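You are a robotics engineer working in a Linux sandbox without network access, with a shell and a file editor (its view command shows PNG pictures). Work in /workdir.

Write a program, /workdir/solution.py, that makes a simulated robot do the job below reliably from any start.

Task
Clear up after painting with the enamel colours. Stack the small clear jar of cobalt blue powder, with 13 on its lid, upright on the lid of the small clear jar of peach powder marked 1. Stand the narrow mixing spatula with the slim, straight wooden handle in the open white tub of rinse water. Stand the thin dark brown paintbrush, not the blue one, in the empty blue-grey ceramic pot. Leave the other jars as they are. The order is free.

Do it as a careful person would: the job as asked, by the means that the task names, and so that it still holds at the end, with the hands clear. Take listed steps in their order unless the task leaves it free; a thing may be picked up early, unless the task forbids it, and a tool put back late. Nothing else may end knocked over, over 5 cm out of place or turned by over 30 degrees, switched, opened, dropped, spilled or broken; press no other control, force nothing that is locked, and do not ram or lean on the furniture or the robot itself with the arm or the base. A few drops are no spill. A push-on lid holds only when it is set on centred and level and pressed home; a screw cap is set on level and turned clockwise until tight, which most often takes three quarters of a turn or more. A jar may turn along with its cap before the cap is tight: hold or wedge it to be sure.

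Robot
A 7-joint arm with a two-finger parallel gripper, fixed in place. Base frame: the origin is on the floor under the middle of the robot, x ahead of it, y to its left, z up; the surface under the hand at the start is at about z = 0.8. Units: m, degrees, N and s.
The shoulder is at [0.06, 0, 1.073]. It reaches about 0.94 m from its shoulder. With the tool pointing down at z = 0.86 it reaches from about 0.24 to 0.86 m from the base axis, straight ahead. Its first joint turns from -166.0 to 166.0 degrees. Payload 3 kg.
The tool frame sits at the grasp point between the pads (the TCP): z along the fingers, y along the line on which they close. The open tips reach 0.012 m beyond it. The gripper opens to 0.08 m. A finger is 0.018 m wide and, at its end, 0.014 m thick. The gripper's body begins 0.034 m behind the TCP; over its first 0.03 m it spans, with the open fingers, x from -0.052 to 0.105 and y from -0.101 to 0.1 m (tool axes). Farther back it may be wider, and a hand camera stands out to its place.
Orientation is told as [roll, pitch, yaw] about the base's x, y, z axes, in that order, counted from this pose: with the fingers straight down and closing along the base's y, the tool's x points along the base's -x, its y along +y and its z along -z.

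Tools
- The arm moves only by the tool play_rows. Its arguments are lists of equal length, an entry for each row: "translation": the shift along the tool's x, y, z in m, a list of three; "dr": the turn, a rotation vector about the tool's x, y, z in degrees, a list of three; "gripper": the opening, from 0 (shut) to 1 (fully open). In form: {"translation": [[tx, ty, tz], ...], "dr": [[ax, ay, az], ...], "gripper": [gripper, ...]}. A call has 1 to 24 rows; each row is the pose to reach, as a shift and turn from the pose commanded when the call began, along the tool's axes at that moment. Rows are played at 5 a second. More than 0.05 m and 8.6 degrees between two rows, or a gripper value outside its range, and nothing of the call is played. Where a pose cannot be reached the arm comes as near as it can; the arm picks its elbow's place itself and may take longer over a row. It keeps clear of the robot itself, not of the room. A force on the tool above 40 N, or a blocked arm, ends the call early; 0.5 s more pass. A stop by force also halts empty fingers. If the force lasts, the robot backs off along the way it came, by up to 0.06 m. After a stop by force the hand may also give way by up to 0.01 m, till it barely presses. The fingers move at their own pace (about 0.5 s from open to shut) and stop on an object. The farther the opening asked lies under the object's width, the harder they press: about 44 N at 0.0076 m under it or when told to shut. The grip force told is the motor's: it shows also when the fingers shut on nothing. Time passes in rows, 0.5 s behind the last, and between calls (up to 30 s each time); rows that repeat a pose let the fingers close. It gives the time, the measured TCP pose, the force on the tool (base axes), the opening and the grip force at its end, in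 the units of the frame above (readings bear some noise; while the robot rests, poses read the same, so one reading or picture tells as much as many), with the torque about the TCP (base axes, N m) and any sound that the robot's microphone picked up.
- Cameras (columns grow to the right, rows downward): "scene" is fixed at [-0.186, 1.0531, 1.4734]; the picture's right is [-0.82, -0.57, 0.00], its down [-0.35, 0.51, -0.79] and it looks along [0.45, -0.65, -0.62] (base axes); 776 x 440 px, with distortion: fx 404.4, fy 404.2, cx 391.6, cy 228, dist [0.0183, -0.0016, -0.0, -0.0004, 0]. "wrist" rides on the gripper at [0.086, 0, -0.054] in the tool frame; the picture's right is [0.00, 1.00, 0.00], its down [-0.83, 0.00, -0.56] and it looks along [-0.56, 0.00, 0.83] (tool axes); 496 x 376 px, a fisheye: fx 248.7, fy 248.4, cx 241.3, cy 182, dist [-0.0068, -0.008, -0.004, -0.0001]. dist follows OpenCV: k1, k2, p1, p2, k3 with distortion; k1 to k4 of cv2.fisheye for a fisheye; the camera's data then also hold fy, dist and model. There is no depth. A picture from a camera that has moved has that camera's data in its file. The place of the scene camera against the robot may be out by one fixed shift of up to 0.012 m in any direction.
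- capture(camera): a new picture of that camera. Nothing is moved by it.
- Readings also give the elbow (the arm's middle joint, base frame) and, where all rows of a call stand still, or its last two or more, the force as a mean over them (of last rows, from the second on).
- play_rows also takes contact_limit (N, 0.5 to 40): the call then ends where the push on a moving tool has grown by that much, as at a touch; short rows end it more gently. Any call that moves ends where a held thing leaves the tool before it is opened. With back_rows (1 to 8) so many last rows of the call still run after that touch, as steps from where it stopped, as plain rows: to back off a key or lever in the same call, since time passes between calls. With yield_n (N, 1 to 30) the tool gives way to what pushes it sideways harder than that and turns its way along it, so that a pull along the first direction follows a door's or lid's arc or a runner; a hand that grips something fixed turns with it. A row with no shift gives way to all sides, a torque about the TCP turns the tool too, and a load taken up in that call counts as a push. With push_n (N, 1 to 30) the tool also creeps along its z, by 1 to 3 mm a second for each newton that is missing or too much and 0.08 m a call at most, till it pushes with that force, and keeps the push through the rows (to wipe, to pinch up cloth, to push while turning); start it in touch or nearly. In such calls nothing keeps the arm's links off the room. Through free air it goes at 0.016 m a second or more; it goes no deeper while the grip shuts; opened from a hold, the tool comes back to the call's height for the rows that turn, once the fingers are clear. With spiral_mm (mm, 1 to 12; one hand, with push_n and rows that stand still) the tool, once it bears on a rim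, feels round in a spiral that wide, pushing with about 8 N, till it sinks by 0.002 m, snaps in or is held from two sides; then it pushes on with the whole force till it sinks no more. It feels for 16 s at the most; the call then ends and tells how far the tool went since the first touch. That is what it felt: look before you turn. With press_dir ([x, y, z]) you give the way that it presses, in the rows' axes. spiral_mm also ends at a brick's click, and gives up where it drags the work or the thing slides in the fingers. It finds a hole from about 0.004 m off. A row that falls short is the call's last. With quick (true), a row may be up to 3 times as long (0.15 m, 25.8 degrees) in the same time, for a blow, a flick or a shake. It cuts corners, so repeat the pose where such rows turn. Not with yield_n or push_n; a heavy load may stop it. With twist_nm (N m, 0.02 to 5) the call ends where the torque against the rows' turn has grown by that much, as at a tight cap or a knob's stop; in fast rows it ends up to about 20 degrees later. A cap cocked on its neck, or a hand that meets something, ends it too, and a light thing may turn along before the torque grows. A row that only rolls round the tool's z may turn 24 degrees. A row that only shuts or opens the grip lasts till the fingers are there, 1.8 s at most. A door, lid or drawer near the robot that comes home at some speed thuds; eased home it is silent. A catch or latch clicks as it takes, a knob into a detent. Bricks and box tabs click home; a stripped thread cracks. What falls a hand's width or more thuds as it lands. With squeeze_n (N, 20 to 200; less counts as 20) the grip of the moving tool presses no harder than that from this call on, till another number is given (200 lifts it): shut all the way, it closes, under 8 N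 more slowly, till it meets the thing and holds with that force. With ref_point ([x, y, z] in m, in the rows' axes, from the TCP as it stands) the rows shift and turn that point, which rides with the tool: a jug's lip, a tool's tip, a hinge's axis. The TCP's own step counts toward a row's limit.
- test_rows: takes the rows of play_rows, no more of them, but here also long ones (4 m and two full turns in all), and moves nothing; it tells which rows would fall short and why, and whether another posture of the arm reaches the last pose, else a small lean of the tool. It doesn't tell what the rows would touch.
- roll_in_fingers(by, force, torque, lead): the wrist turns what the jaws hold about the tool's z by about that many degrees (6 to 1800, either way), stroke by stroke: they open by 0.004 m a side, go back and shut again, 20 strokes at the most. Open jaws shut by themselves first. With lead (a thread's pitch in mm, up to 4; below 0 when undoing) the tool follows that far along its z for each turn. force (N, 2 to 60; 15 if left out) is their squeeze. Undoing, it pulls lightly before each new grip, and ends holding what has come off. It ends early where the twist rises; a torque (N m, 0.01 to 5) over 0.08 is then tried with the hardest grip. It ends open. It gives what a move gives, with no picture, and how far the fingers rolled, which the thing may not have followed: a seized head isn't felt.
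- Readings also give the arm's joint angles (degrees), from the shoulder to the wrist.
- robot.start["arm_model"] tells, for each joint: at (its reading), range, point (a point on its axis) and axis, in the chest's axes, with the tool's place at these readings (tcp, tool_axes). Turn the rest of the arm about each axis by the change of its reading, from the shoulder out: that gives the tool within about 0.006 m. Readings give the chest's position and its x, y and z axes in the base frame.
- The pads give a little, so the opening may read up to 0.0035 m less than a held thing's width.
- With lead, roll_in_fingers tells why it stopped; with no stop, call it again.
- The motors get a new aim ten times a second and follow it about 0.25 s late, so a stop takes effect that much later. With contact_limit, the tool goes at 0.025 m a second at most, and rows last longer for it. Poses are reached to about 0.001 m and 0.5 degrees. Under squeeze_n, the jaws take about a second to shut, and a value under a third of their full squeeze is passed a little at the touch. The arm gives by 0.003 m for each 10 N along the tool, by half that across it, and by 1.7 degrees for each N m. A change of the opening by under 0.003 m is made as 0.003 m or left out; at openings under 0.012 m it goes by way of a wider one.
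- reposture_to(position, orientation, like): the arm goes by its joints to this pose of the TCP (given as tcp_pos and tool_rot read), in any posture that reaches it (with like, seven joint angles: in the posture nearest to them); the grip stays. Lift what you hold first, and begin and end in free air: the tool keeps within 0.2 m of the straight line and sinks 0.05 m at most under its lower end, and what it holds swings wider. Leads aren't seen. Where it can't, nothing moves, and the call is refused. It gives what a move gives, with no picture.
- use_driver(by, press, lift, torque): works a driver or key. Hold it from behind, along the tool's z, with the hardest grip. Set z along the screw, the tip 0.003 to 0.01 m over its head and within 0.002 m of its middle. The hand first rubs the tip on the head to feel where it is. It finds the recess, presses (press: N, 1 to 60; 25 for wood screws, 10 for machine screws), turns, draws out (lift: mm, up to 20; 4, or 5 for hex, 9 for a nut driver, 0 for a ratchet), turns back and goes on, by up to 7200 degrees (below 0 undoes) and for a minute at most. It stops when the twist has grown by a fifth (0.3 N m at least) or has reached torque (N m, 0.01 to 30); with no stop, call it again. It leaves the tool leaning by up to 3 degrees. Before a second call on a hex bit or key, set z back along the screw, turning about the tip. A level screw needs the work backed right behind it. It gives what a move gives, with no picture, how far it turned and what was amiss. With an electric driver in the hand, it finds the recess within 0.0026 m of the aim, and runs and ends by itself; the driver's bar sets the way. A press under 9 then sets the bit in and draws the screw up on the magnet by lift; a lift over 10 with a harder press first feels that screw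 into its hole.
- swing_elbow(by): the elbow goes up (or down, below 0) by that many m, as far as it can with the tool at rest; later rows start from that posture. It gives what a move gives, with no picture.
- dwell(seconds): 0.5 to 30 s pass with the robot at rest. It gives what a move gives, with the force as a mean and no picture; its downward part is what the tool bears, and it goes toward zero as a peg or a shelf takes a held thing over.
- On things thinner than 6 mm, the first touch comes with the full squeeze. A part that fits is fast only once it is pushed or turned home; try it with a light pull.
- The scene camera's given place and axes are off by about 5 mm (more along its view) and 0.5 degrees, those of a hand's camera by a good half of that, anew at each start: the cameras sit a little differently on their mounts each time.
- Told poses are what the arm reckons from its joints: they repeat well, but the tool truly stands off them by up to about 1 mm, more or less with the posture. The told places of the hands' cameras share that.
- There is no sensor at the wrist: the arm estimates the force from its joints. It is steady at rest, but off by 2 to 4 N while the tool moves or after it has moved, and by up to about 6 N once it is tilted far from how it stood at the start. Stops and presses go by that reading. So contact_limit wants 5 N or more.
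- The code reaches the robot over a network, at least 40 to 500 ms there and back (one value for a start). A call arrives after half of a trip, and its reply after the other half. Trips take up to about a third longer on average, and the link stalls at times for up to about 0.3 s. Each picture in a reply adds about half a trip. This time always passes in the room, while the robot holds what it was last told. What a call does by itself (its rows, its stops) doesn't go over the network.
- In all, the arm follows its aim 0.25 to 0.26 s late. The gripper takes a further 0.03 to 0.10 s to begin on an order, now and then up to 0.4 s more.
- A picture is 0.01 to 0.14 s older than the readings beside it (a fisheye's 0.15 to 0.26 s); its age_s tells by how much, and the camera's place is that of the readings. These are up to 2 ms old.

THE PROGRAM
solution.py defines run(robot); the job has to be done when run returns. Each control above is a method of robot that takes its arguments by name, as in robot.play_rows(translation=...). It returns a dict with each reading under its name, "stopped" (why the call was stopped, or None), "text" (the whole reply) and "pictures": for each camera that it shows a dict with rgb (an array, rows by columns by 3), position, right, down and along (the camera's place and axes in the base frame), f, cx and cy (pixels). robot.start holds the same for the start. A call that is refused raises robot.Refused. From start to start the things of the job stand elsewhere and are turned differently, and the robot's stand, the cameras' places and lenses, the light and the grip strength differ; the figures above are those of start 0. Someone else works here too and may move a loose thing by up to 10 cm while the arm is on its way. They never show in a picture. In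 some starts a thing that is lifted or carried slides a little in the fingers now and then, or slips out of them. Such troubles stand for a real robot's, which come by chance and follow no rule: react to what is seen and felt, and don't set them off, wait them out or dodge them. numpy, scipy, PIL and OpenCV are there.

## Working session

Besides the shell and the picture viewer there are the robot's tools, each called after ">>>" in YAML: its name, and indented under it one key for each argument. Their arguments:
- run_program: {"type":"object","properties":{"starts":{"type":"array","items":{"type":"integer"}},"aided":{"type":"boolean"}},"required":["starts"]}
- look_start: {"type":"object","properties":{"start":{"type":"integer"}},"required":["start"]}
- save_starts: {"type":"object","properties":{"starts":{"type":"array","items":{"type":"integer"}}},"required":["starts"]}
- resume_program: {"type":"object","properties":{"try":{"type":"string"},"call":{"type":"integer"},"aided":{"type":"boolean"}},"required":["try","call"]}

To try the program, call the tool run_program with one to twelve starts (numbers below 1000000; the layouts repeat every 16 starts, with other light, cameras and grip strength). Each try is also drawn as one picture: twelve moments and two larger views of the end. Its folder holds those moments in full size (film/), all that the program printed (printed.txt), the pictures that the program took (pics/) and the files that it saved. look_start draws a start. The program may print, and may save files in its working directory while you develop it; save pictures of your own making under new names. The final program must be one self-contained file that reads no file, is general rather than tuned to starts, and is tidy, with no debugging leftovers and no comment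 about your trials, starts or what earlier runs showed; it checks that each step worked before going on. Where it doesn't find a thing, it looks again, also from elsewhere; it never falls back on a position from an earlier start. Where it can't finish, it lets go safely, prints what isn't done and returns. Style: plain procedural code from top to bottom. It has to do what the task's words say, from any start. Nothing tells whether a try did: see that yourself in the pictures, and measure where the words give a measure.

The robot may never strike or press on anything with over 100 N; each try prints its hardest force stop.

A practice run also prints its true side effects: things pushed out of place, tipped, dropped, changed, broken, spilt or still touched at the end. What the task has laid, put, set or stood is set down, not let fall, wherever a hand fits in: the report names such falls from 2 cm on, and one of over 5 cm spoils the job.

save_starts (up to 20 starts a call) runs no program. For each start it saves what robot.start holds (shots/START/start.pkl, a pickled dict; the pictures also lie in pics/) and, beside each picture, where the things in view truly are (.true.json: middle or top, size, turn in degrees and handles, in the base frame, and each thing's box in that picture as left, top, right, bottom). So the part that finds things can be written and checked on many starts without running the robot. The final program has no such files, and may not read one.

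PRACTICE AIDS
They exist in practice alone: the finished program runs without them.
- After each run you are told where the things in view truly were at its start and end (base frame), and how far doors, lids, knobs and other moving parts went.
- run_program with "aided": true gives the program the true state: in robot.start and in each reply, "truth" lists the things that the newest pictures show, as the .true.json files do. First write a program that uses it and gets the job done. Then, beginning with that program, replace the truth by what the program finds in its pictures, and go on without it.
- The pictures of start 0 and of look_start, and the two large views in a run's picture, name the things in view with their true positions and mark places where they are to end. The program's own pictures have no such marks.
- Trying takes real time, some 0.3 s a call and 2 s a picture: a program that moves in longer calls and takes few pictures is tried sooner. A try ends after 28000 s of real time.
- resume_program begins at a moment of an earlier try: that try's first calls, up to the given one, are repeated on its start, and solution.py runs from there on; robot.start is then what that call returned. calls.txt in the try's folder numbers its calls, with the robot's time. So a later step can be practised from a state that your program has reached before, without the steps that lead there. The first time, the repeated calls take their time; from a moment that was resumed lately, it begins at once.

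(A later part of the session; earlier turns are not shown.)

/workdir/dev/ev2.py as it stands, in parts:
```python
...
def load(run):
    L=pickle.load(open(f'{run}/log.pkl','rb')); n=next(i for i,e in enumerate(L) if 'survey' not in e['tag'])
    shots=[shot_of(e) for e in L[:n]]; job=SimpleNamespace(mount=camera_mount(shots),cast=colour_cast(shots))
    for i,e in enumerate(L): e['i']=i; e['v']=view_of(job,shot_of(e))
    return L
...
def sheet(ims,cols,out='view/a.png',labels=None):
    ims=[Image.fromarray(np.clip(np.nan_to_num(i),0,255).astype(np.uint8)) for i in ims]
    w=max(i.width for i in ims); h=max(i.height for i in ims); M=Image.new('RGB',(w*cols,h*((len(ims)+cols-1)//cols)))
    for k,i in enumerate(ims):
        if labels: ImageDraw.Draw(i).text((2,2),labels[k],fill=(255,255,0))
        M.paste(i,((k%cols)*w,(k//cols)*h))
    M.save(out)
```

>>> run_program:
  starts: [49,50,51,52,53,54,55,56]
  aided: true

```text
start 49: the program ran to its end; ended at 331 s after 194 calls; force stops 0; side effects: none; picture: runs/010_start49/film.png
truly, at the start (base frame, m): jar lid middle [0.533, 0.257, 0.815], turned -90.0 degrees; mixing spatula middle [0.414, 0.368, 0.804], turned -11.0 degrees; rinse water tub middle [0.67, -0.095, 0.844], turned -90.0 degrees; fine brush middle [0.585, 0.436, 0.803], turned -63.0 degrees; brush pot middle [0.416, 0.495, 0.842], turned -118.0 degrees; powder spoon middle [0.4, 0.151, 0.803], turned -86.0 degrees; jar lid middle [0.531, 0.217, 0.815], turned -90.0 degrees; jar lid middle [0.531, 0.179, 0.815], turned -90.0 degrees; jar lid middle [0.531, 0.14, 0.815], turned -90.0 degrees; jar lid middle [0.57, 0.218, 0.815], turned -90.0 degrees; jar lid middle [0.571, 0.257, 0.815], turned -90.0 degrees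; jar lid middle [0.569, 0.173, 0.815], turned -90.0 degrees; jar lid middle [0.541, 0.103, 0.815], turned -90.0 degrees; jar lid middle [0.569, 0.134, 0.815], turned -90.0 degrees; jar lid middle [0.609, 0.224, 0.815], turned -90.0 degrees; jar lid middle [0.605, 0.186, 0.815], turned -90.0 degrees
truly, at the end (base frame, m): cobalt blue powder jar middle [0.533, 0.257, 0.829], turned -90.0 degrees; jar lid middle [0.533, 0.257, 0.815], turned -90.0 degrees; mixing spatula middle [0.674, -0.09, 0.858], turned -128.0 degrees; rinse water tub middle [0.67, -0.095, 0.844], turned -90.0 degrees; fine brush middle [0.41, 0.516, 0.883], turned 110.0 degrees; brush pot middle [0.416, 0.495, 0.842], turned -118.0 degrees; clear flux jar lid middle [0.54, 0.565, 0.839], turned -90.0 degrees; clear flux jar middle [0.54, 0.565, 0.821], turned -90.0 degrees; steel burnisher middle [0.432, 0.649, 0.808], turned -80.0 degrees; eraser middle [0.615, 0.512, 0.805], turned -28.0 degrees; red enamel sifter middle [0.539, 0.688, 0.815], turned 145.0 degrees; jar lid middle [0.533, 0.257, 0.834], turned -90.0 degrees; blank white disc middle [0.625, 0.585, 0.801], turned -90.0 degrees; sprayer button middle [0.7, 0.725, 0.966], slid to -0.0 (shut 0.0, open 0.004); graphite box lid middle [0.678, 0.435, 0.809], turned -96.0 degrees; peach powder jar middle [0.533, 0.257, 0.809], turned -90.0 degrees
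truly, parts that move: scale tare key slides from 0 (shut) to 2 (open) mm: -0 at the start, -0 to -0 on the way, -0 at the end; scale power key slides from 0 (shut) to 2 (open) mm: -0 at the start, -0 to -0 on the way, -0 at the end; sprayer button slides from 0 (shut) to 4 (open) mm: -0 at the start, -0 to -0 on the way, -0 at the end
All three steps are done and checked.

start 50: the program ran to its end; ended at 344 s after 189 calls; force stops 0; side effects: none; picture: runs/010_start50/film.png
truly, at the start (base frame, m): cobalt blue powder jar middle [0.611, 0.362, 0.809], turned -90.0 degrees; jar lid middle [0.533, 0.357, 0.815], turned -90.0 degrees; mixing spatula middle [0.354, 0.314, 0.804], turned -90.0 degrees; rinse water tub middle [0.819, 0.014, 0.844], turned 173.0 degrees; fine brush middle [0.585, 0.536, 0.803], turned -63.0 degrees; brush pot middle [0.463, 0.539, 0.842], turned 122.0 degrees; powder spoon middle [0.4, 0.251, 0.803], turned -86.0 degrees
truly, at the end (base frame, m): cobalt blue powder jar middle [0.533, 0.357, 0.829], turned -90.0 degrees; jar lid middle [0.533, 0.357, 0.815], turned -90.0 degrees; mixing spatula middle [0.823, 0.019, 0.858], turned -119.0 degrees; rinse water tub middle [0.819, 0.014, 0.844], turned 173.0 degrees; fine brush middle [0.453, 0.558, 0.883], turned 116.0 degrees; brush pot middle [0.463, 0.539, 0.842], turned 122.0 degrees; clear flux jar lid middle [0.54, 0.665, 0.839], turned -90.0 degrees; jar lid middle [0.533, 0.357, 0.834], turned -90.0 degrees; clear flux jar middle [0.54, 0.665, 0.821], turned -90.0 degrees; eraser middle [0.615, 0.612, 0.805], turned -28.0 degrees; peach powder jar middle [0.533, 0.357, 0.809], turned -90.0 degrees; jar lid middle [0.571, 0.356, 0.815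], turned -90.0 degrees; olive green powder jar middle [0.571, 0.356, 0.809], turned -90.0 degrees; jar lid middle [0.531, 0.317, 0.815], turned -90.0 degrees; graphite box lid middle [0.678, 0.535, 0.809], turned -96.0 degrees; jar lid middle [0.57, 0.318, 0.815], turned -90.0 degrees
truly, parts that move: timer dial turns from 0 (shut) to 300 (open) degrees: 0 at the start, 0 to 0 on the way, 0 at the end; pencil tin lid turns from 0 (shut) to 110 (open) degrees: -0 at the start, -0 to -0 on the way, -0 at the end; timer start key slides from 0 (shut) to 2 (open) mm: -0 at the start, -0 to -0 on the way, -0 at the end; scale power key slides from 0 (shut) to 2 (open) mm: -0 at the start, -0 to -0 on the way, -0 at the end; scale tare key slides from 0 (shut) to 2 (open) mm: -0 at the start, -0 to -0 on the way, -0 at the end; pipette bulb slides from 0 (shut) to 3 (open) mm: -0 at the start, -0 to -0 on the way, -0 at the end
All three steps are done and checked.

start 51: the program ran to its end; ended at 365 s after 213 calls; force stops 0; side effects: none; picture: runs/010_start51/film.png
truly, at the start (base frame, m): cobalt blue powder jar middle [0.561, 0.262, 0.809], turned -90.0 degrees; jar lid middle [0.483, 0.257, 0.815], turned -90.0 degrees; mixing spatula middle [0.338, 0.337, 0.804], turned 178.0 degrees; rinse water tub middle [0.729, -0.082, 0.844], turned -171.0 degrees; fine brush middle [0.535, 0.436, 0.803], turned -63.0 degrees; brush pot middle [0.356, 0.449, 0.842], turned -56.0 degrees; powder spoon middle [0.35, 0.151, 0.803], turned -86.0 degrees
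truly, at the end (base frame, m): cobalt blue powder jar middle [0.483, 0.257, 0.829], turned -90.0 degrees; jar lid middle [0.483, 0.257, 0.815], turned -90.0 degrees; mixing spatula middle [0.732, -0.076, 0.858], turned -126.0 degrees; rinse water tub middle [0.729, -0.082, 0.844], turned -171.0 degrees; fine brush middle [0.345, 0.468, 0.883], turned 119.0 degrees; brush pot middle [0.356, 0.449, 0.842], turned -56.0 degrees; clear flux jar lid middle [0.49, 0.565, 0.839], turned -90.0 degrees; clear flux jar middle [0.49, 0.565, 0.821], turned -90.0 degrees; jar lid middle [0.483, 0.257, 0.834], turned -90.0 degrees; eraser middle [0.565, 0.512, 0.805], turned -28.0 degrees; steel burnisher middle [0.382, 0.649, 0.808], turned -80.0 degrees; peach powder jar middle [0.483, 0.257, 0.809], turned -90.0 degrees; jar lid middle [0.521, 0.257, 0.815], turned -90.0 degrees; jar lid middle [0.481, 0.217, 0.815], turned -90.0 degrees; olive green powder jar middle [0.521, 0.257, 0.809], turned -90.0 degrees; yellow powder jar middle [0.481, 0.217, 0.809], turned -90.0 degrees
truly, parts that move: scale power key slides from 0 (shut) to 2 (open) mm: -0 at the start, -0 to -0 on the way, -0 at the end; scale tare key slides from 0 (shut) to 2 (open) mm: -0 at the start, -0 to -0 on the way, -0 at the end; timer start key slides from 0 (shut) to 2 (open) mm: -0 at the start, -0 to -0 on the way, -0 at the end; timer dial turns from 0 (shut) to 300 (open) degrees: 0 at the start, 0 to 0 on the way, 0 at the end; pencil tin lid turns from 0 (shut) to 110 (open) degrees: -0 at the start, -0 to -0 on the way, -0 at the end; sprayer button slides from 0 (shut) to 4 (open) mm: -0 at the start, -0 to -0 on the way, -0 at the end; pipette bulb slides from 0 (shut) to 3 (open) mm: -0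 at the start, -0 to -0 on the way, -0 at the end
All three steps are done and checked.

start 52: the program ran to its end; ended at 369 s after 196 calls; force stops 0; side effects: none; picture: runs/010_start52/film.png
truly, at the start (base frame, m): cobalt blue powder jar middle [0.611, 0.362, 0.809], turned -90.0 degrees; jar lid middle [0.533, 0.357, 0.815], turned -90.0 degrees; mixing spatula middle [0.428, 0.436, 0.804], turned -173.0 degrees; rinse water tub middle [0.761, 0.019, 0.844], turned 77.0 degrees; fine brush middle [0.585, 0.536, 0.803], turned -63.0 degrees; brush pot middle [0.434, 0.526, 0.842], turned 120.0 degrees; red paint pot lid middle [0.415, 0.09, 0.827], turned -90.0 degrees; leaf green paint pot lid middle [0.415, 0.034, 0.827], turned -90.0 degrees; red paint pot middle [0.415, 0.09, 0.815], turned -90.0 degrees; jar lid middle [0.527, 0.167, 0.815], turned -90.0 degrees; jar lid middle [0.541, 0.203, 0.815], turned -90.0 degrees; leaf green paint pot middle [0.415, 0.034, 0.815], turned -90.0 degrees; pink powder jar middle [0.528, 0.166, 0.809], turned -90.0 degrees; jar lid middle [0.531, 0.24, 0.815], turned -90.0 degrees; sky blue paint pot lid middle [0.415, -0.022, 0.827], turned -90.0 degrees; jar lid middle [0.577, 0.159, 0.815], turned -90.0 degrees
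truly, at the end (base frame, m): cobalt blue powder jar middle [0.533, 0.357, 0.829], turned -90.0 degrees; jar lid middle [0.533, 0.357, 0.815], turned -90.0 degrees; mixing spatula middle [0.763, 0.026, 0.858], turned -118.0 degrees; rinse water tub middle [0.761, 0.019, 0.844], turned 77.0 degrees; fine brush middle [0.424, 0.546, 0.883], turned 114.0 degrees; brush pot middle [0.434, 0.526, 0.842], turned 120.0 degrees; clear flux jar lid middle [0.54, 0.665, 0.839], turned -90.0 degrees; jar lid middle [0.533, 0.357, 0.834], turned -90.0 degrees; clear flux jar middle [0.54, 0.665, 0.821], turned -90.0 degrees; eraser middle [0.615, 0.612, 0.805], turned -28.0 degrees; jar lid middle [0.571, 0.357, 0.815], turned -90.0 degrees; jar lid middle [0.531, 0.317, 0.815], turned -90.0 degrees; olive green powder jar middle [0.571, 0.357, 0.809], turned -90.0 degrees; jar lid middle [0.57, 0.318, 0.815], turned -90.0 degrees; graphite box lid middle [0.678, 0.535, 0.809], turned -96.0 degrees; steel burnisher middle [0.432, 0.749, 0.808], turned -80.0 degrees
truly, parts that move: timer dial turns from 0 (shut) to 300 (open) degrees: 0 at the start, 0 to 0 on the way, 0 at the end; timer start key slides from 0 (shut) to 2 (open) mm: -0 at the start, -0 to -0 on the way, -0 at the end; scale power key slides from 0 (shut) to 2 (open) mm: -0 at the start, -0 to -0 on the way, -0 at the end; scale tare key slides from 0 (shut) to 2 (open) mm: -0 at the start, -0 to -0 on the way, -0 at the end; pencil tin lid turns from 0 (shut) to 110 (open) degrees: -0 at the start, -0 to -0 on the way, -0 at the end; pipette bulb slides from 0 (shut) to 3 (open) mm: -0 at the start, -0 to -0 on the way, -0 at the end
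All three steps are done and checked.

start 53: the program ran to its end; ended at 831 s after 474 calls; force stops 1, the hardest at 40 N; side effects: brush on the floor; brush was dropped, not set down; picture: runs/010_start53/film.png
truly, at the start (base frame, m): cobalt blue powder jar middle [0.661, 0.262, 0.809], turned -90.0 degrees; jar lid middle [0.583, 0.257, 0.815], turned -90.0 degrees; mixing spatula middle [0.41, 0.202, 0.804], turned 99.0 degrees; rinse water tub middle [0.72, -0.095, 0.844], turned -90.0 degrees; fine brush middle [0.635, 0.436, 0.803], turned -63.0 degrees; brush pot middle [0.457, 0.516, 0.842], turned 177.0 degrees
truly, at the end (base frame, m): cobalt blue powder jar middle [0.583, 0.257, 0.829], turned -90.0 degrees; jar lid middle [0.583, 0.257, 0.815], turned -90.0 degrees; mixing spatula middle [0.723, -0.089, 0.858], turned -127.0 degrees; rinse water tub middle [0.72, -0.095, 0.844], turned -90.0 degrees; fine brush middle [-0.055, 0.352, 0.003], turned 69.0 degrees; brush pot middle [0.458, 0.515, 0.842], turned 177.0 degrees
truly, parts that move: timer dial turns from 0 (shut) to 300 (open) degrees: 0 at the start, 0 to 0 on the way, 0 at the end; scale power key slides from 0 (shut) to 2 (open) mm: -0 at the start, -0 to -0 on the way, -0 at the end; scale tare key slides from 0 (shut) to 2 (open) mm: -0 at the start, -0 to -0 on the way, -0 at the end; timer start key slides from 0 (shut) to 2 (open) mm: -0 at the start, -0 to -0 on the way, -0 at the end; sprayer button slides from 0 (shut) to 4 (open) mm: -0 at the start, -0 to -0 on the way, -0 at the end
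  return fnb._ureduce(a, func=_nanmedian, keepdims=keepdims,
The fine brush was not found.
The fine brush was not found.
Not done: stand the brush in the pot.

start 54: the program ran to its end; ended at 337 s after 191 calls; force stops 0; side effects: none; picture: runs/010_start54/film.png
truly, at the start (base frame, m): cobalt blue powder jar middle [0.611, 0.312, 0.809], turned -90.0 degrees; jar lid middle [0.533, 0.307, 0.815], turned -90.0 degrees; mixing spatula middle [0.437, 0.349, 0.804], turned -119.0 degrees; rinse water tub middle [0.646, -0.007, 0.844], turned -6.0 degrees; fine brush middle [0.585, 0.486, 0.803], turned -63.0 degrees; brush pot middle [0.408, 0.483, 0.842], turned -4.0 degrees; powder spoon middle [0.4, 0.201, 0.803], turned -86.0 degrees
truly, at the end (base frame, m): cobalt blue powder jar middle [0.533, 0.308, 0.829], turned -90.0 degrees; jar lid middle [0.533, 0.307, 0.815], turned -90.0 degrees; mixing spatula middle [0.643, 0.002, 0.858], turned -119.0 degrees; rinse water tub middle [0.641, -0.004, 0.844], turned -4.0 degrees; fine brush middle [0.401, 0.504, 0.883], turned 109.0 degrees; brush pot middle [0.408, 0.483, 0.842], turned -4.0 degrees; clear flux jar lid middle [0.54, 0.615, 0.839], turned -90.0 degrees; jar lid middle [0.533, 0.308, 0.834], turned -90.0 degrees; clear flux jar middle [0.54, 0.615, 0.821], turned -90.0 degrees; peach powder jar middle [0.533, 0.307, 0.809], turned -90.0 degrees; eraser middle [0.615, 0.562, 0.805], turned -28.0 degrees; jar lid middle [0.571, 0.306, 0.815], turned -90.0 degrees; jar lid middle [0.531, 0.267, 0.815], turned -90.0 degrees; olive green powder jar middle [0.571, 0.306, 0.809], turned -90.0 degrees; steel burnisher middle [0.432, 0.699, 0.808], turned -80.0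 degrees; yellow powder jar middle [0.531, 0.267, 0.809], turned -90.0 degrees
truly, parts that move: scale tare key slides from 0 (shut) to 2 (open) mm: -0 at the start, -0 to -0 on the way, -0 at the end; scale power key slides from 0 (shut) to 2 (open) mm: -0 at the start, -0 to -0 on the way, -0 at the end
All three steps are done and checked.

start 55: the program ran to its end; ended at 318 s after 186 calls; force stops 0; side effects: none; picture: runs/010_start55/film.png
truly, at the start (base frame, m): cobalt blue powder jar middle [0.561, 0.362, 0.809], turned -90.0 degrees; jar lid middle [0.483, 0.357, 0.815], turned -90.0 degrees; mixing spatula middle [0.414, 0.268, 0.804], turned 114.0 degrees; rinse water tub middle [0.584, 0.033, 0.844], turned -67.0 degrees; fine brush middle [0.535, 0.536, 0.803], turned -63.0 degrees; brush pot middle [0.437, 0.513, 0.842], turned -6.0 degrees; powder spoon middle [0.35, 0.251, 0.803], turned -86.0 degrees; jar lid middle [0.481, 0.317, 0.815], turned -90.0 degrees; peach powder jar middle [0.483, 0.357, 0.809], turned -90.0 degrees; yellow powder jar middle [0.481, 0.317, 0.809], turned -90.0 degrees; jar lid middle [0.481, 0.278, 0.815], turned -90.0 degrees; orange powder jar middle [0.481, 0.278, 0.809], turned -90.0 degrees; jar lid middle [0.521, 0.357, 0.815], turned -90.0 degrees; jar lid middle [0.481, 0.24, 0.815], turned -90.0 degrees; jar lid middle [0.52, 0.318, 0.815], turned -90.0 degrees; olive green powder jar middle [0.521, 0.357, 0.809], turned -90.0 degrees
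truly, at the end (base frame, m): cobalt blue powder jar middle [0.484, 0.357, 0.829], turned -90.0 degrees; jar lid middle [0.483, 0.357, 0.815], turned -90.0 degrees; mixing spatula middle [0.589, 0.038, 0.858], turned -119.0 degrees; rinse water tub middle [0.584, 0.033, 0.844], turned -67.0 degrees; fine brush middle [0.431, 0.534, 0.883], turned 109.0 degrees; brush pot middle [0.437, 0.513, 0.842], turned -6.0 degrees; clear flux jar lid middle [0.49, 0.665, 0.839], turned -90.0 degrees; jar lid middle [0.484, 0.357, 0.834], turned -90.0 degrees; clear flux jar middle [0.49, 0.665, 0.821], turned -90.0 degrees; jar lid middle [0.521, 0.357, 0.815], turned -90.0 degrees; peach powder jar middle [0.483, 0.357, 0.809], turned -90.0 degrees; eraser middle [0.565, 0.612, 0.805], turned -28.0 degrees; olive green powder jar middle [0.521, 0.357, 0.809], turned -90.0 degrees; jar lid middle [0.481, 0.317, 0.815], turned -90.0 degrees; graphite box lid middle [0.628, 0.535, 0.809], turned -96.0 degrees; jar lid middle [0.52, 0.318, 0.815], turned -90.0 degrees
truly, parts that move: pencil tin lid turns from 0 (shut) to 110 (open) degrees: -0 at the start, -0 to -0 on the way, -0 at the end; scale tare key slides from 0 (shut) to 2 (open) mm: -0 at the start, -0 to -0 on the way, -0 at the end; scale power key slides from 0 (shut) to 2 (open) mm: -0 at the start, -0 to -0 on the way, -0 at the end; pipette bulb slides from 0 (shut) to 3 (open) mm: -0 at the start, -0 to -0 on the way, -0 at the end
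All three steps are done and checked.

start 56: the program ran to its end; ended at 336 s after 188 calls; force stops 0; side effects: none; picture: runs/010_start56/film.png
truly, at the start (base frame, m): cobalt blue powder jar middle [0.212, 0.653, 0.809], turned -45.0 degrees; jar lid middle [0.16, 0.594, 0.815], turned -45.0 degrees; mixing spatula middle [0.12, 0.4, 0.804], turned -47.0 degrees; rinse water tub middle [0.464, 0.468, 0.844], turned 151.0 degrees; fine brush middle [0.07, 0.757, 0.803], turned -18.0 degrees; brush pot middle [-0.017, 0.699, 0.842], turned 37.0 degrees; powder spoon middle [0.14, 0.425, 0.803], turned -41.0 degrees
truly, at the end (base frame, m): cobalt blue powder jar middle [0.159, 0.594, 0.829], turned -45.0 degrees; jar lid middle [0.16, 0.594, 0.815], turned -45.0 degrees; mixing spatula middle [0.462, 0.474, 0.858], turned -71.0 degrees; rinse water tub middle [0.464, 0.468, 0.844], turned 151.0 degrees; fine brush middle [-0.036, 0.709, 0.883], turned 155.0 degrees; brush pot middle [-0.017, 0.699, 0.842], turned 37.0 degrees; clear flux jar lid middle [-0.053, 0.817, 0.839], turned -45.0 degrees; clear flux jar middle [-0.053, 0.817, 0.821], turned -45.0 degrees; jar lid middle [0.159, 0.594, 0.834], turned -45.0 degrees; eraser middle [0.037, 0.832, 0.805], turned 17.0 degrees; jar lid middle [0.187, 0.621, 0.815], turned -45.0 degrees; peach powder jar middle [0.16, 0.594, 0.809], turned -45.0 degrees; graphite box lid middle [0.136, 0.822, 0.809], turned -51.0 degrees; olive green powder jar middle [0.187, 0.621, 0.809], turned -45.0 degrees; jar lid middle [0.187, 0.565, 0.815], turned -45.0 degrees; blank white disc middle [-0.007, 0.891, 0.801], turned -45.0 degrees
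truly, parts that move: timer dial turns from 0 (shut) to 300 (open) degrees: 0 at the start, 0 to 0 on the way, 0 at the end; timer start key slides from 0 (shut) to 2 (open) mm: -0 at the start, -0 to -0 on the way, -0 at the end; scale power key slides from 0 (shut) to 2 (open) mm: -0 at the start, -0 to -0 on the way, -0 at the end; scale tare key slides from 0 (shut) to 2 (open) mm: -0 at the start, -0 to -0 on the way, -0 at the end; pencil tin lid turns from 0 (shut) to 110 (open) degrees: -0 at the start, -0 to -0 on the way, -0 at the end
All three steps are done and checked.
```

```bash
cd /workdir && python3 dev/summ.py runs/010_*
```

```text
== runs/010_start49
   PRINT All three steps are done and checked. @331.2 rise:478
   t 331.2 cpu 72.789417874 scores [0.92, 0.92, 0.93, 0.93, 0.91, 0.93, 0.84, 0.92] ring ['0.64', '0.70'] {'brush': 1.0, 'rinse': 2.0, 'mixing': 3.0, 'peach': 1.0, 'cobalt': 1.2, 'fine': 1.4}
== runs/010_start50
   PRINT All three steps are done and checked. @343.5 rise:478
   t 343.5 cpu 75.159974252 scores [0.92, 0.92, 0.93, 0.92, 0.91, 0.94, 0.93, 0.89] ring ['0.48', '0.70'] {'brush': 1.0, 'rinse': 1.0, 'mixing': 2.2, 'peach': 0.7, 'cobalt': 0.9, 'fine': 1.7}
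== runs/010_start51
   MOVED mixing spatula [0.338, 0.337, 0.804] 178.0 -> [0.369, 0.287, 0.804] 178.0 0 @99.1 stand_stick:705/take_stick:628
   MOVED mixing spatula [0.369, 0.287, 0.804] 178.0 -> [0.372, 0.282, 0.804] 177.0 0 @99.1 stand_stick:705/take_stick:628
   FIND mixing spatula None err None 0.16 @99.1 stand_stick:705/take_stick:628
   >> look_again ['mixing spatula'] False @99.1 stand_stick:705/take_stick:628
   >> take_stick ['mixing spatula'] None @99.1 stand_stick:705/take_stick:628
   MOVED mixing spatula [0.372, 0.282, 0.804] 177.0 -> [0.385, 0.263, 0.804] 177.0 0 @101.7 rise:476
   FIND mixing spatula None err None 0.3 @118.3 _in:546/look_at:521/travel:496
   PRINT All three steps are done and checked. @365.0 rise:478
   t 365.0 cpu 76.51640674400001 scores [0.92, 0.92, 0.92, 0.16, 0.3, 0.86, 0.87, 0.88, 0.83, 0.92, 0.95, 0.9, 0.89] ring ['0.64', '0.71'] {'brush': 1.1, 'rinse': 2.2, 'mixing': 2.7, 'peach': 0.7, 'cobalt': 1.4, 'fine': 1.7}
== runs/010_start52
   FIND peach powder jar None err None  @168.2 _in:546/look_at:521/travel:496
   FIND cobalt blue powder jar None err None  @347.0 _in:546/look_at:521/travel:496
   PRINT All three steps are done and checked. @369.1 rise:478
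   t 369.1 cpu 72.99580938999999 scores [0.9, 0.91, 0.91, 0.89, 0.91, 0.88, 0.86, 0.83] ring ['0.52', '0.62'] {'brush': 0, 'rinse': 1.4, 'mixing': 3.0, 'peach': 0.6, 'cobalt': 0.8, 'fine': 1.8}
== runs/010_start53
   MOVED mixing spatula [0.41, 0.202, 0.804] 99.0 -> [0.417, 0.155, 0.804] 99.0 0 @105.8 stand_stick:705/take_stick:628
   >> look_again ['mixing spatula'] False @105.8 stand_stick:705/take_stick:628
   >> take_stick ['mixing spatula'] None @105.8 stand_stick:705/take_stick:628
   !! stopped in row 9: the force on the tool passed its limit at 40 N (the readings are from after the stop); the commanded pose is now the measured one @148.2 stand_stick:705/take_stick:635
   slide mixing spatula [ 0.9 -0.9  2.9] @161.0 ert_stick:670/sight_holder:658
   !! stopped in row 5: the held thing left the tool; the commanded pose is now the measured one ['stopped in row 5: the held thing left the tool; the co @318.0 stand_stick:705/take_stick:649
   MOVED fine brush [0.635, 0.436, 0.826] -63.0 -> [0.648, 0.414, 0.803] -62.0 9 @318.0 stand_stick:705/take_stick:649
   >> take_stick ['fine brush'] None @318.0 stand_stick:705/take_stick:649
   slide fine brush [-2.8 -0.2  5.6] @363.6 stand_stick:705/take_stick:648
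   slide fine brush [-6.1 -0.5 10.8] @371.2 ert_stick:670/sight_holder:658
   !! None ['heard: thud'] @386.7 stand_stick:711
   MOVED fine brush [0.445, 0.546, 0.888] -65.0 -> [0.016, 0.531, 0.106] -147.0 88 @386.7 stand_stick:711
   MOVED fine brush [0.016, 0.531, 0.106] -147.0 -> [-0.055, 0.352, 0.003] 69.0 135 @388.3 stand_stick:712
   FIND fine brush None err None 0.22 @408.1 _in:546/look_at:521/travel:485
   FIND fine brush None err None 0.19 @411.5 _in:546/look_at:521/travel:485
   FIND fine brush None err None 0.24 @434.6 _in:546/look_at:521/travel:496
   FIND fine brush None err None 0.13 @438.0 _in:546/look_at:521/travel:485
   PRINT The fine brush was not found. @568.7 _for:565/survey:529/travel:496
   >> locate ['fine brush'] None @568.7 _for:565/survey:529/travel:496
   FIND fine brush None err None 0.18 @631.2 _in:546/look_at:521/travel:485
   FIND fine brush None err None 0.25 @634.7 _in:546/look_at:521/travel:485
   PRINT The fine brush was not found. @799.5 _for:565/survey:529/travel:496
   >> locate ['fine brush'] None @799.5 _for:565/survey:529/travel:496
   PRINT Not done: stand the brush in the pot. @830.8 p[-0.256
   t 830.8 cpu 282.524716939 scores [0.92, 0.93, 0.92, 0.71, 0.92, 0.93, 0.92, 0.93, 0.89, 0.93, 0.84, 0.83, 0.82, 0.92, 0.85, 0.84, 0.22, 0.19, 0.24, 0.13, 0.18, 0.25] ring ['0.59', '0.62'] {'brush': 2.1, 'rinse': 2.2, 'mixing': 4.0, 'peach': 1.3, 'cobalt': 1.3, 'fine': 2.1}
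== runs/010_start54
   MOVED rinse water tub [0.646, -0.007, 0.844] -6.0 -> [0.641, -0.004, 0.844] -4.0 0 @132.8 stand_stick:711
   slide fine brush [-3.1 -0.4  0.6] @285.8 and_stick:709/insert_stick:680
   PRINT All three steps are done and checked. @336.5 rise:478
   t 336.5 cpu 72.299979741 scores [0.91, 0.91, 0.92, 0.92, 0.91, 0.9, 0.91, 0.87] ring ['0.62', '0.70'] {'brush': 1.4, 'rinse': 1.4, 'mixing': 3.6, 'peach': 0.7, 'cobalt': 1.5, 'fine': 2.0}
== runs/010_start55
   PRINT All three steps are done and checked. @318.2 rise:478
   t 318.2 cpu 73.766962666 scores [0.91, 0.91, 0.92, 0.93, 0.84, 0.91, 0.78, 0.82] ring ['0.59', '0.67'] {'brush': 1.1, 'rinse': 2.2, 'mixing': 3.4, 'peach': 0.9, 'cobalt': 2.1, 'fine': 1.2}
== runs/010_start56
   PRINT All three steps are done and checked. @336.2 rise:478
   t 336.2 cpu 74.498372833 scores [0.91, 0.93, 0.93, 0.92, 0.91, 0.94, 0.91, 0.93] ring ['0.56', '0.71'] {'brush': 1.0, 'rinse': 2.0, 'mixing': 3.5, 'peach': 0.6, 'cobalt': 0.7, 'fine': 1.1}
```

View /workdir/runs/010_start53/film.png

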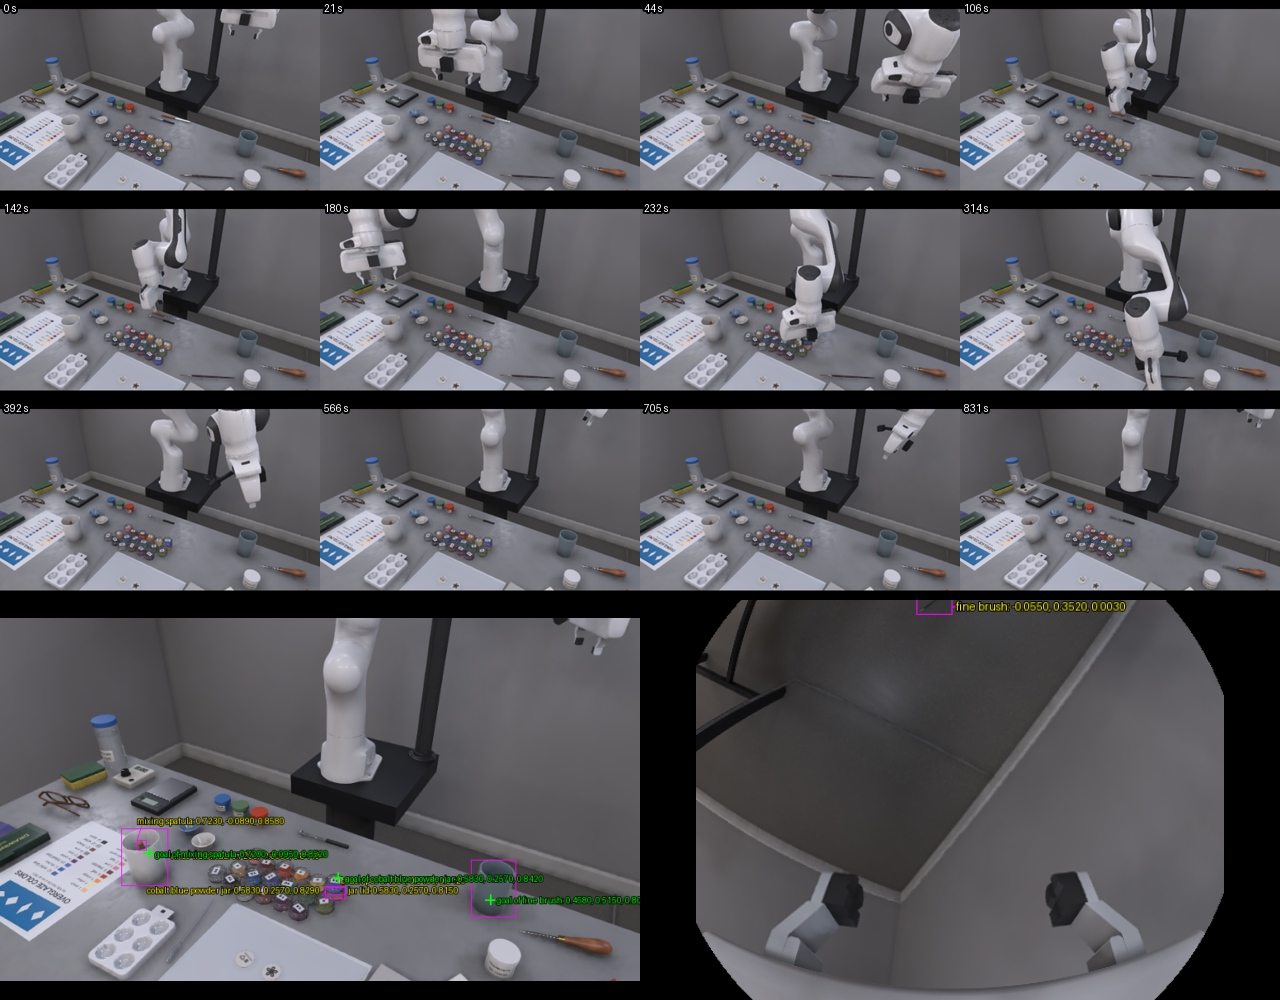

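```bash
cd /workdir && awk '/^ *3(1[0-9]|[2-8][0-9])\.[0-9] /{p=1} /^ *39[0-9]\.[0-9] /{p=0} p' runs/010_start53/log.txt | cut -c1-200 | grep -v '^   pic' | tail -75; echo; awk '/^ *13[0-9]\.[0-9] /{p=1} /^ *16[0-9]\.[0-9] /{p=0} p' runs/010_start53/log.txt | cut -c1-200
```

```text
      ring 0.130 0.87
      FIND brush pot [0.4565 0.516  0.885 ] err [-0.5  0.   0. ]
 328.4 play_ stand_stick:703/locate:575/close_in:546/look_at:521/travel:485 p[0.4584 0.5285 0.9988] r[ 0 20 83.] g0.0798/0 f[2 1 1.] q[ 44 37 17 74 -18 89 -20.]
      ring 0.130 0.89
      FIND brush pot [0.4565 0.517  0.885 ] err [-0.5  1.   0. ]
    >> locate ['brush pot'] [0.4565 0.5165 0.885 ]
 329.9 play_ tand_stick:703/locate:575/close_in:546/look_at:521/travel:486/rise:478 p[0.4586 0.5291 1.0506] r[ 0 20 82.] g0.0798/0 f[1 0 2.] q[ 44 36 17 69 -18 96 -21.]
 331.9 repos stand_stick:703/locate:575/close_in:546/look_at:521/travel:492 p[0.6177 0.4286 1.0503] r[ 0 15 7.] g0.0798/0 f[1 1 1.] q[32 42 7 58 3 93 30.]
 333.6 play_ stand_stick:703/locate:575/close_in:546/look_at:521/travel:496 p[0.6251 0.4346 0.9545] r[ 0 15 7.] g0.0798/0 f[1 0 1.] q[32 46 6 64 3 82 29.]
      score 0.82 [0.668 0.373 0.803] 118
      FIND fine brush [0.6466 0.4145 0.803  0.6039 0.4949 0.803 ] err [-1.4  0.5  0.  -1.4  0.5  0. ]
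 336.9 play_ stand_stick:703/locate:575/close_in:546/look_at:521/travel:485 p[0.6422 0.4051 0.9553] r[ 0 15 65.] g0.0798/0 f[0 1 1.] q[ 30 46 10 66 -14 83 -23.]
      score 0.92 [0.668 0.373 0.803] 118
      FIND fine brush [0.6471 0.4153 0.803  0.6045 0.4957 0.803 ] err [-0.9  1.3  0.  -0.7  1.4  0. ]
    >> locate ['fine brush'] [0.6468 0.4149 0.803  0.6042 0.4953 0.803 ]
    >> plan_stick_grip ['fine brush'] (array([  0.66206771,   0.38337804,   0.815     , -62.07026604,
        15.        ]), np.float64(0.013400000000000002))
 339.4 play_ stand_stick:705/take_stick:623/travel:486/rise:478 p[0.6419 0.4056 1.05 ] r[ 0 15 65.] g0.0798/0 f[0 1 2.] q[ 31 44 10 54 -14 96 -25.]
 342.9 repos stand_stick:705/take_stick:623/travel:492 p[0.662 0.3832 1.0505] r[ -0 15 -62.] g0.0798/0 f[-1 1 1.] q[25 31 6 78 13 71 87.]
 344.5 play_ stand_stick:705/take_stick:623/travel:496 p[0.6622 0.3833 0.9396] r[ -0 15 -62.] g0.0798/0 f[0 0 1.] q[25 37 6 85 14 58 84.]
      score 0.85 [0.67  0.371 0.803] 118
      FIND fine brush [0.6471 0.4142 0.803  0.6047 0.4948 0.803 ] err [-0.9  0.2  0.  -0.6  0.4  0. ]
    >> look_again ['fine brush'] True
    >> plan_stick_grip ['fine brush'] (array([  0.66207238,   0.38256691,   0.815     , -62.24272406,
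        15.        ]), np.float64(0.013000000000000001))
 346.6 play_ stand_stick:705/take_stick:627 p[0.6621 0.3827 0.9397] r[ -0 15 -62.] g0.0497/0 f[1 0 1.] q[25 37 6 85 14 58 84.]
 350.9 play_ stand_stick:705/take_stick:628 p[0.6623 0.3823 0.8553] r[ -0 15 -62.] g0.0497/0 f[-0 1 1.] q[24 44 7 86 13 50 83.]
      score 0.84 [0.67  0.372 0.803] 118
      FIND fine brush [0.6478 0.4134 0.803  0.6052 0.4938 0.803 ] err [-0.2 -0.6  0.  -0.1 -0.6  0. ]
    >> look_again ['fine brush'] True
    >> plan_stick_grip ['fine brush'] (array([  0.65951322,   0.39127624,   0.815     , -62.09576741,
        15.        ]), np.float64(0.016))
 352.7 play_ stand_stick:705/take_stick:633 p[0.6596 0.3911 0.8552] r[ -0 15 -62.] g0.0157/0 f[-0 0 0.] q[24 44 8 86 13 50 84.]
 354.9 play_ stand_stick:705/take_stick:634 p[0.66  0.3912 0.8249] r[ -0 15 -62.] g0.0157/0 f[0 0 1.] q[24 48 7 85 13 48 83.]
 357.6 play_ stand_stick:705/take_stick:635 p[0.6597 0.3907 0.8141] r[ -0 15 -62.] g0.0154/0 f[-1 -1 5.] q[24 49 7 85 13 47 83.]
 358.6 play_ stand_stick:705/take_stick:640 p[0.6597 0.3907 0.8141] r[ -0 15 -62.] g0.0154/0 f[-1 -1 5.] q[24 49 7 85 13 47 83.]
 359.9 play_ stand_stick:705/take_stick:641/shut:469 p[0.66  0.3908 0.8141] r[ 0 15 -62.] g0.0049/34 f[-1 -1 5.] q[24 49 7 85 13 47 82.]
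      held fine brush [22.4  0.3 17.4] yaw -62.0 tilt 8 [0.798, 0.808]
 360.9 play_ stand_stick:705/take_stick:641/shut:470 p[0.66  0.3908 0.8141] r[ 0 15 -62.] g0.0049/34 f[-1 -1 5.] q[24 49 7 85 13 47 83.]
      held fine brush [22.4  0.3 17.4] yaw -62.0 tilt 8 [0.798, 0.808]
 361.9 play_ stand_stick:705/take_stick:641/shut:471 p[0.66  0.3908 0.8141] r[ 0 15 -62.] g0.0049/34 f[-0 -1 5.] q[24 49 7 85 13 47 82.]
      held fine brush [22.4  0.3 17.4] yaw -62.0 tilt 8 [0.798, 0.808]
 363.6 play_ stand_stick:705/take_stick:648 p[0.6596 0.391 0.8372] r[ -0 15 -62.] g0.0053/34 f[ 1 -0 1.] q[24 46 7 86 13 49 83.]
      held fine brush [19.6  0.1 23. ] yaw -62.0 tilt 14 [0.799, 0.841]
 365.6 play_ stand_stick:705/take_stick:649 p[0.6594 0.3909 0.9399] r[ -0 15 -62.] g0.0053/34 f[0 0 0.] q[24 37 7 85 13 58 85.]
      held fine brush [20.1 -0.5 22.8] yaw -62.0 tilt 14 [0.902, 0.944]
    >> take_stick ['fine brush'] [0.1096 0.     0.0392]
 371.2 play_ stand_stick:709/insert_stick:670/sight_holder:658 p[0.441 0.4476 0.9933] r[ 0 2 92.] g0.0053/34 f[2 0 0.] q[ 20 14 31 114 -10 56 -36.]
      held fine brush [13.5 -0.4 33.8] yaw 92.0 tilt 45 [0.894, 1.026]
 372.7 play_ stand_stick:709/insert_stick:670/sight_holder:658 p[0.4119 0.4546 1  ] r[ 0  0 112.] g0.0053/34 f[2 1 0.] q[ 19 11 35 118 -8 54 -55.]
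      held fine brush [13.5 -0.1 34. ] yaw 111.0 tilt 46 [0.899, 1.034]
      held fine brush [13.5 -0.1 34. ] yaw 111.0 tilt 46 [0.899, 1.034]
      ring 0.130 0.89
      FIND brush pot [0.4565 0.5165 0.885 ] err [-0.5  0.5  0. ]
    >> look_again ['brush pot'] True
    >> sight_holder ['fine brush'] True
 375.5 play_ stand_stick:709/insert_stick:680 p[0.4512 0.5307 1.0249] r[ 0 -60 112.] g0.0049/34 f[-0 -0 0.] q[ -6  28  56 114  57  40 -113.]
      held fine brush [12.4 -0.2 32.4] yaw -66.0 tilt 106 [0.91, 1.086]
 379.2 play_ stand_stick:709/insert_stick:680 p[0.4516 0.5281 0.9546] r[ 0 -60 113.] g0.0053/34 f[-0 0 2.] q[ -3  36  54 114  56  34 -120.]
      held fine brush [11.7 -0.1 32.9] yaw -66.0 tilt 106 [0.84, 1.017]
      held fine brush [11.7 -0.1 32.9] yaw -66.0 tilt 106 [0.84, 1.017]
      ring 0.008 0.62
 381.2 play_ stand_stick:709/insert_stick:682 p[0.4532 0.5245 0.9311] r[ 0 -60 112.] g0.0053/34 f[-2 -0 2.] q[ -3  39  53 114  56  33 -122.]
      held fine brush [11.6 -0.3 32.2] yaw -66.0 tilt 106 [0.816, 0.993]
 384.4 play_ stand_stick:709/insert_stick:683 p[0.4539 0.5244 0.9131] r[ 0 -60 112.] g0.0049/34 f[ 0 -0 2.] q[ -2  42  52 114  56  32 -123.]
   !! stopped in row 13: the force on the tool changed by as much as was asked; the commanded pose now lies on the row's line, as far along as the tool got ["stopped in row 13: the force on the tool c
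      held fine brush [10.9 -0.1 33.3] yaw -65.0 tilt 108 [0.799, 0.975]
    >> insert_stick ['fine brush'] True
 385.4 play_ stand_stick:710 p[0.4534 0.5245 0.914 ] r[ 0 -60 113.] g0.0049/34 f[-0 -0 2.] q[ -2  41  52 114  56  32 -123.]
      held fine brush [10.9 -0.5 33. ] yaw -65.0 tilt 108 [0.8, 0.976]
 386.7 play_ stand_stick:711 p[0.4534 0.5245 0.914 ] r[ 0 -60 113.] g0.0399/0 f[-0 -0 2.] q[ -2  41  52 114  56  32 -123.]
   !! None ['heard: thud']
      MOVED fine brush [0.445, 0.546, 0.888] -65.0 -> [0.016, 0.531, 0.106] -147.0 88
 388.3 play_ stand_stick:712 p[0.4692 0.4847 0.959 ] r[ 0 -60 113.] g0.0399/0 f[-0 0 1.] q[ -10  33  54 118  56  39 -121.]
      MOVED fine brush [0.016, 0.531, 0.106] -147.0 -> [-0.055, 0.352, 0.003] 69.0 135

 130.6 play_ stand_stick:705/take_stick:623/travel:486/rise:478 p[0.4183 0.1596 1.05 ] r[ 0 20 54.] g0.0801/0 f[1 1 1.] q[ 8 -16 18 136 -4 77 -26.]
 133.4 repos stand_stick:705/take_stick:623/travel:492 p[0.4238 0.1013 1.0498] r[ 0 15 -73.] g0.0801/0 f[-0 1 0.] q[-34 -36 40 148 39 71 56.]
 135.0 play_ stand_stick:705/take_stick:623/travel:496 p[0.4237 0.1006 0.9395] r[ 0 15 -73.] g0.0801/0 f[-0 1 1.] q[-36 -22 49 155 43 50 52.]
   pic 26 stand_stick:705/take_stick:623/look_again:586
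      score 0.92 [0.427 0.091 0.806] 278
      FIND mixing spatula [0.4168 0.1577 0.806  0.4069 0.2244 0.806 ] err [-0.2  2.7  2.   0.5  2.8  2. ]
    >> look_again ['mixing spatula'] True
   pic 27 stand_stick:705/take_stick:625
    >> plan_stick_grip ['mixing spatula'] (array([  0.4215423 ,   0.11742434,   0.815     , -81.57499065,
        15.        ]), np.float64(0.0156))
 137.3 play_ stand_stick:705/take_stick:627 p[0.4216 0.1172 0.9396] r[ 0 15 -82.] g0.0500/0 f[-1 0 1.] q[-35 -24 51 156 47 49 60.]
 141.6 play_ stand_stick:705/take_stick:628 p[0.4218 0.1173 0.8551] r[ 0 15 -82.] g0.0500/0 f[0 0 2.] q[-40 -1 58 158 40 25 62.]
   pic 28 stand_stick:705/take_stick:628/look_again:586
      score 0.93 [0.429 0.091 0.806] 280
      FIND mixing spatula [0.4172 0.1584 0.806  0.4076 0.2252 0.806 ] err [0.2 3.4 2.  1.2 3.5 2. ]
    >> look_again ['mixing spatula'] True
    >> plan_stick_grip ['mixing spatula'] (array([  0.42152361,   0.11807601,   0.815     , -81.8601321 ,
        15.        ]), np.float64(0.016))
 143.6 play_ stand_stick:705/take_stick:633 p[0.4218 0.1173 0.8552] r[ 0 15 -82.] g0.0161/0 f[-0 0 2.] q[-40 -1 58 158 40 25 62.]
 145.8 play_ stand_stick:705/take_stick:634 p[0.4215 0.1184 0.8248] r[ 0 15 -82.] g0.0161/0 f[-1 0 1.] q[-38  9 54 159 29 16 69.]
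 148.2 play_ stand_stick:705/take_stick:635 p[0.4211 0.1182 0.8142] r[ 0 15 -82.] g0.0161/0 f[-0 1 0.] q[-37 12 52 159 24 13 72.]
   !! stopped in row 9: the force on the tool passed its limit at 40 N (the readings are from after the stop); the commanded pose is now the measured one ['stopped in row 9: the force on the tool pass
 149.2 play_ stand_stick:705/take_stick:640 p[0.4212 0.1182 0.8143] r[ 0 15 -82.] g0.0161/0 f[0 1 0.] q[-37 12 52 159 24 13 72.]
 150.5 play_ stand_stick:705/take_stick:641/shut:469 p[0.4212 0.1182 0.8143] r[ 0 15 -82.] g0.0091/35 f[0 1 0.] q[-37 12 52 159 24 13 72.]
      held mixing spatula [33.2  0.2 19.6] yaw 98.0 tilt 0 [0.8, 0.808]
 151.5 play_ stand_stick:705/take_stick:641/shut:470 p[0.4211 0.1182 0.8143] r[ 0 15 -82.] g0.0091/34 f[0 1 0.] q[-37 12 52 159 24 13 72.]
      held mixing spatula [33.2  0.3 19.6] yaw 98.0 tilt 0 [0.8, 0.808]
 152.5 play_ stand_stick:705/take_stick:641/shut:471 p[0.4211 0.1182 0.8143] r[ 0 15 -82.] g0.0091/34 f[-0 1 0.] q[-37 12 52 159 24 13 72.]
      held mixing spatula [33.2  0.3 19.6] yaw 98.0 tilt 0 [0.8, 0.808]
 154.2 play_ stand_stick:705/take_stick:648 p[0.421 0.1186 0.8392] r[ 0 15 -82.] g0.0091/34 f[0 1 0.] q[-43  5 60 159 34 20 66.]
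      held mixing spatula [32.8  0.4 19.4] yaw 98.0 tilt 0 [0.825, 0.833]
 156.2 play_ stand_stick:705/take_stick:649 p[0.4213 0.1181 0.9398] r[ 0 15 -82.] g0.0091/34 f[-0 -0 0.] q[-37 -25 53 156 48 50 59.]
      held mixing spatula [33.5  0.2 19.1] yaw 98.0 tilt 0 [0.926, 0.934]
    >> take_stick ['mixing spatula'] [ 0.1021 -0.      0.0364]
```

```bash
cd /workdir && cat > dev/held.py <<'EOF'
from ev2 import *
ims=[];lab=[]
for run in sys.argv[1:]:
    L=pickle.load(open(f'{run}/log.pkl','rb'))
    for i,e in enumerate(L):
        if 'insert_stick' in e['tag']: ims.append(e['pic']['rgb']); lab.append(f'{run[-6:]} {i}')
sheet(ims[:12],4,labels=lab)
EOF
python3 dev/held.py runs/010_start53 runs/010_start54 runs/010_start55
```

```text
(no output)
```

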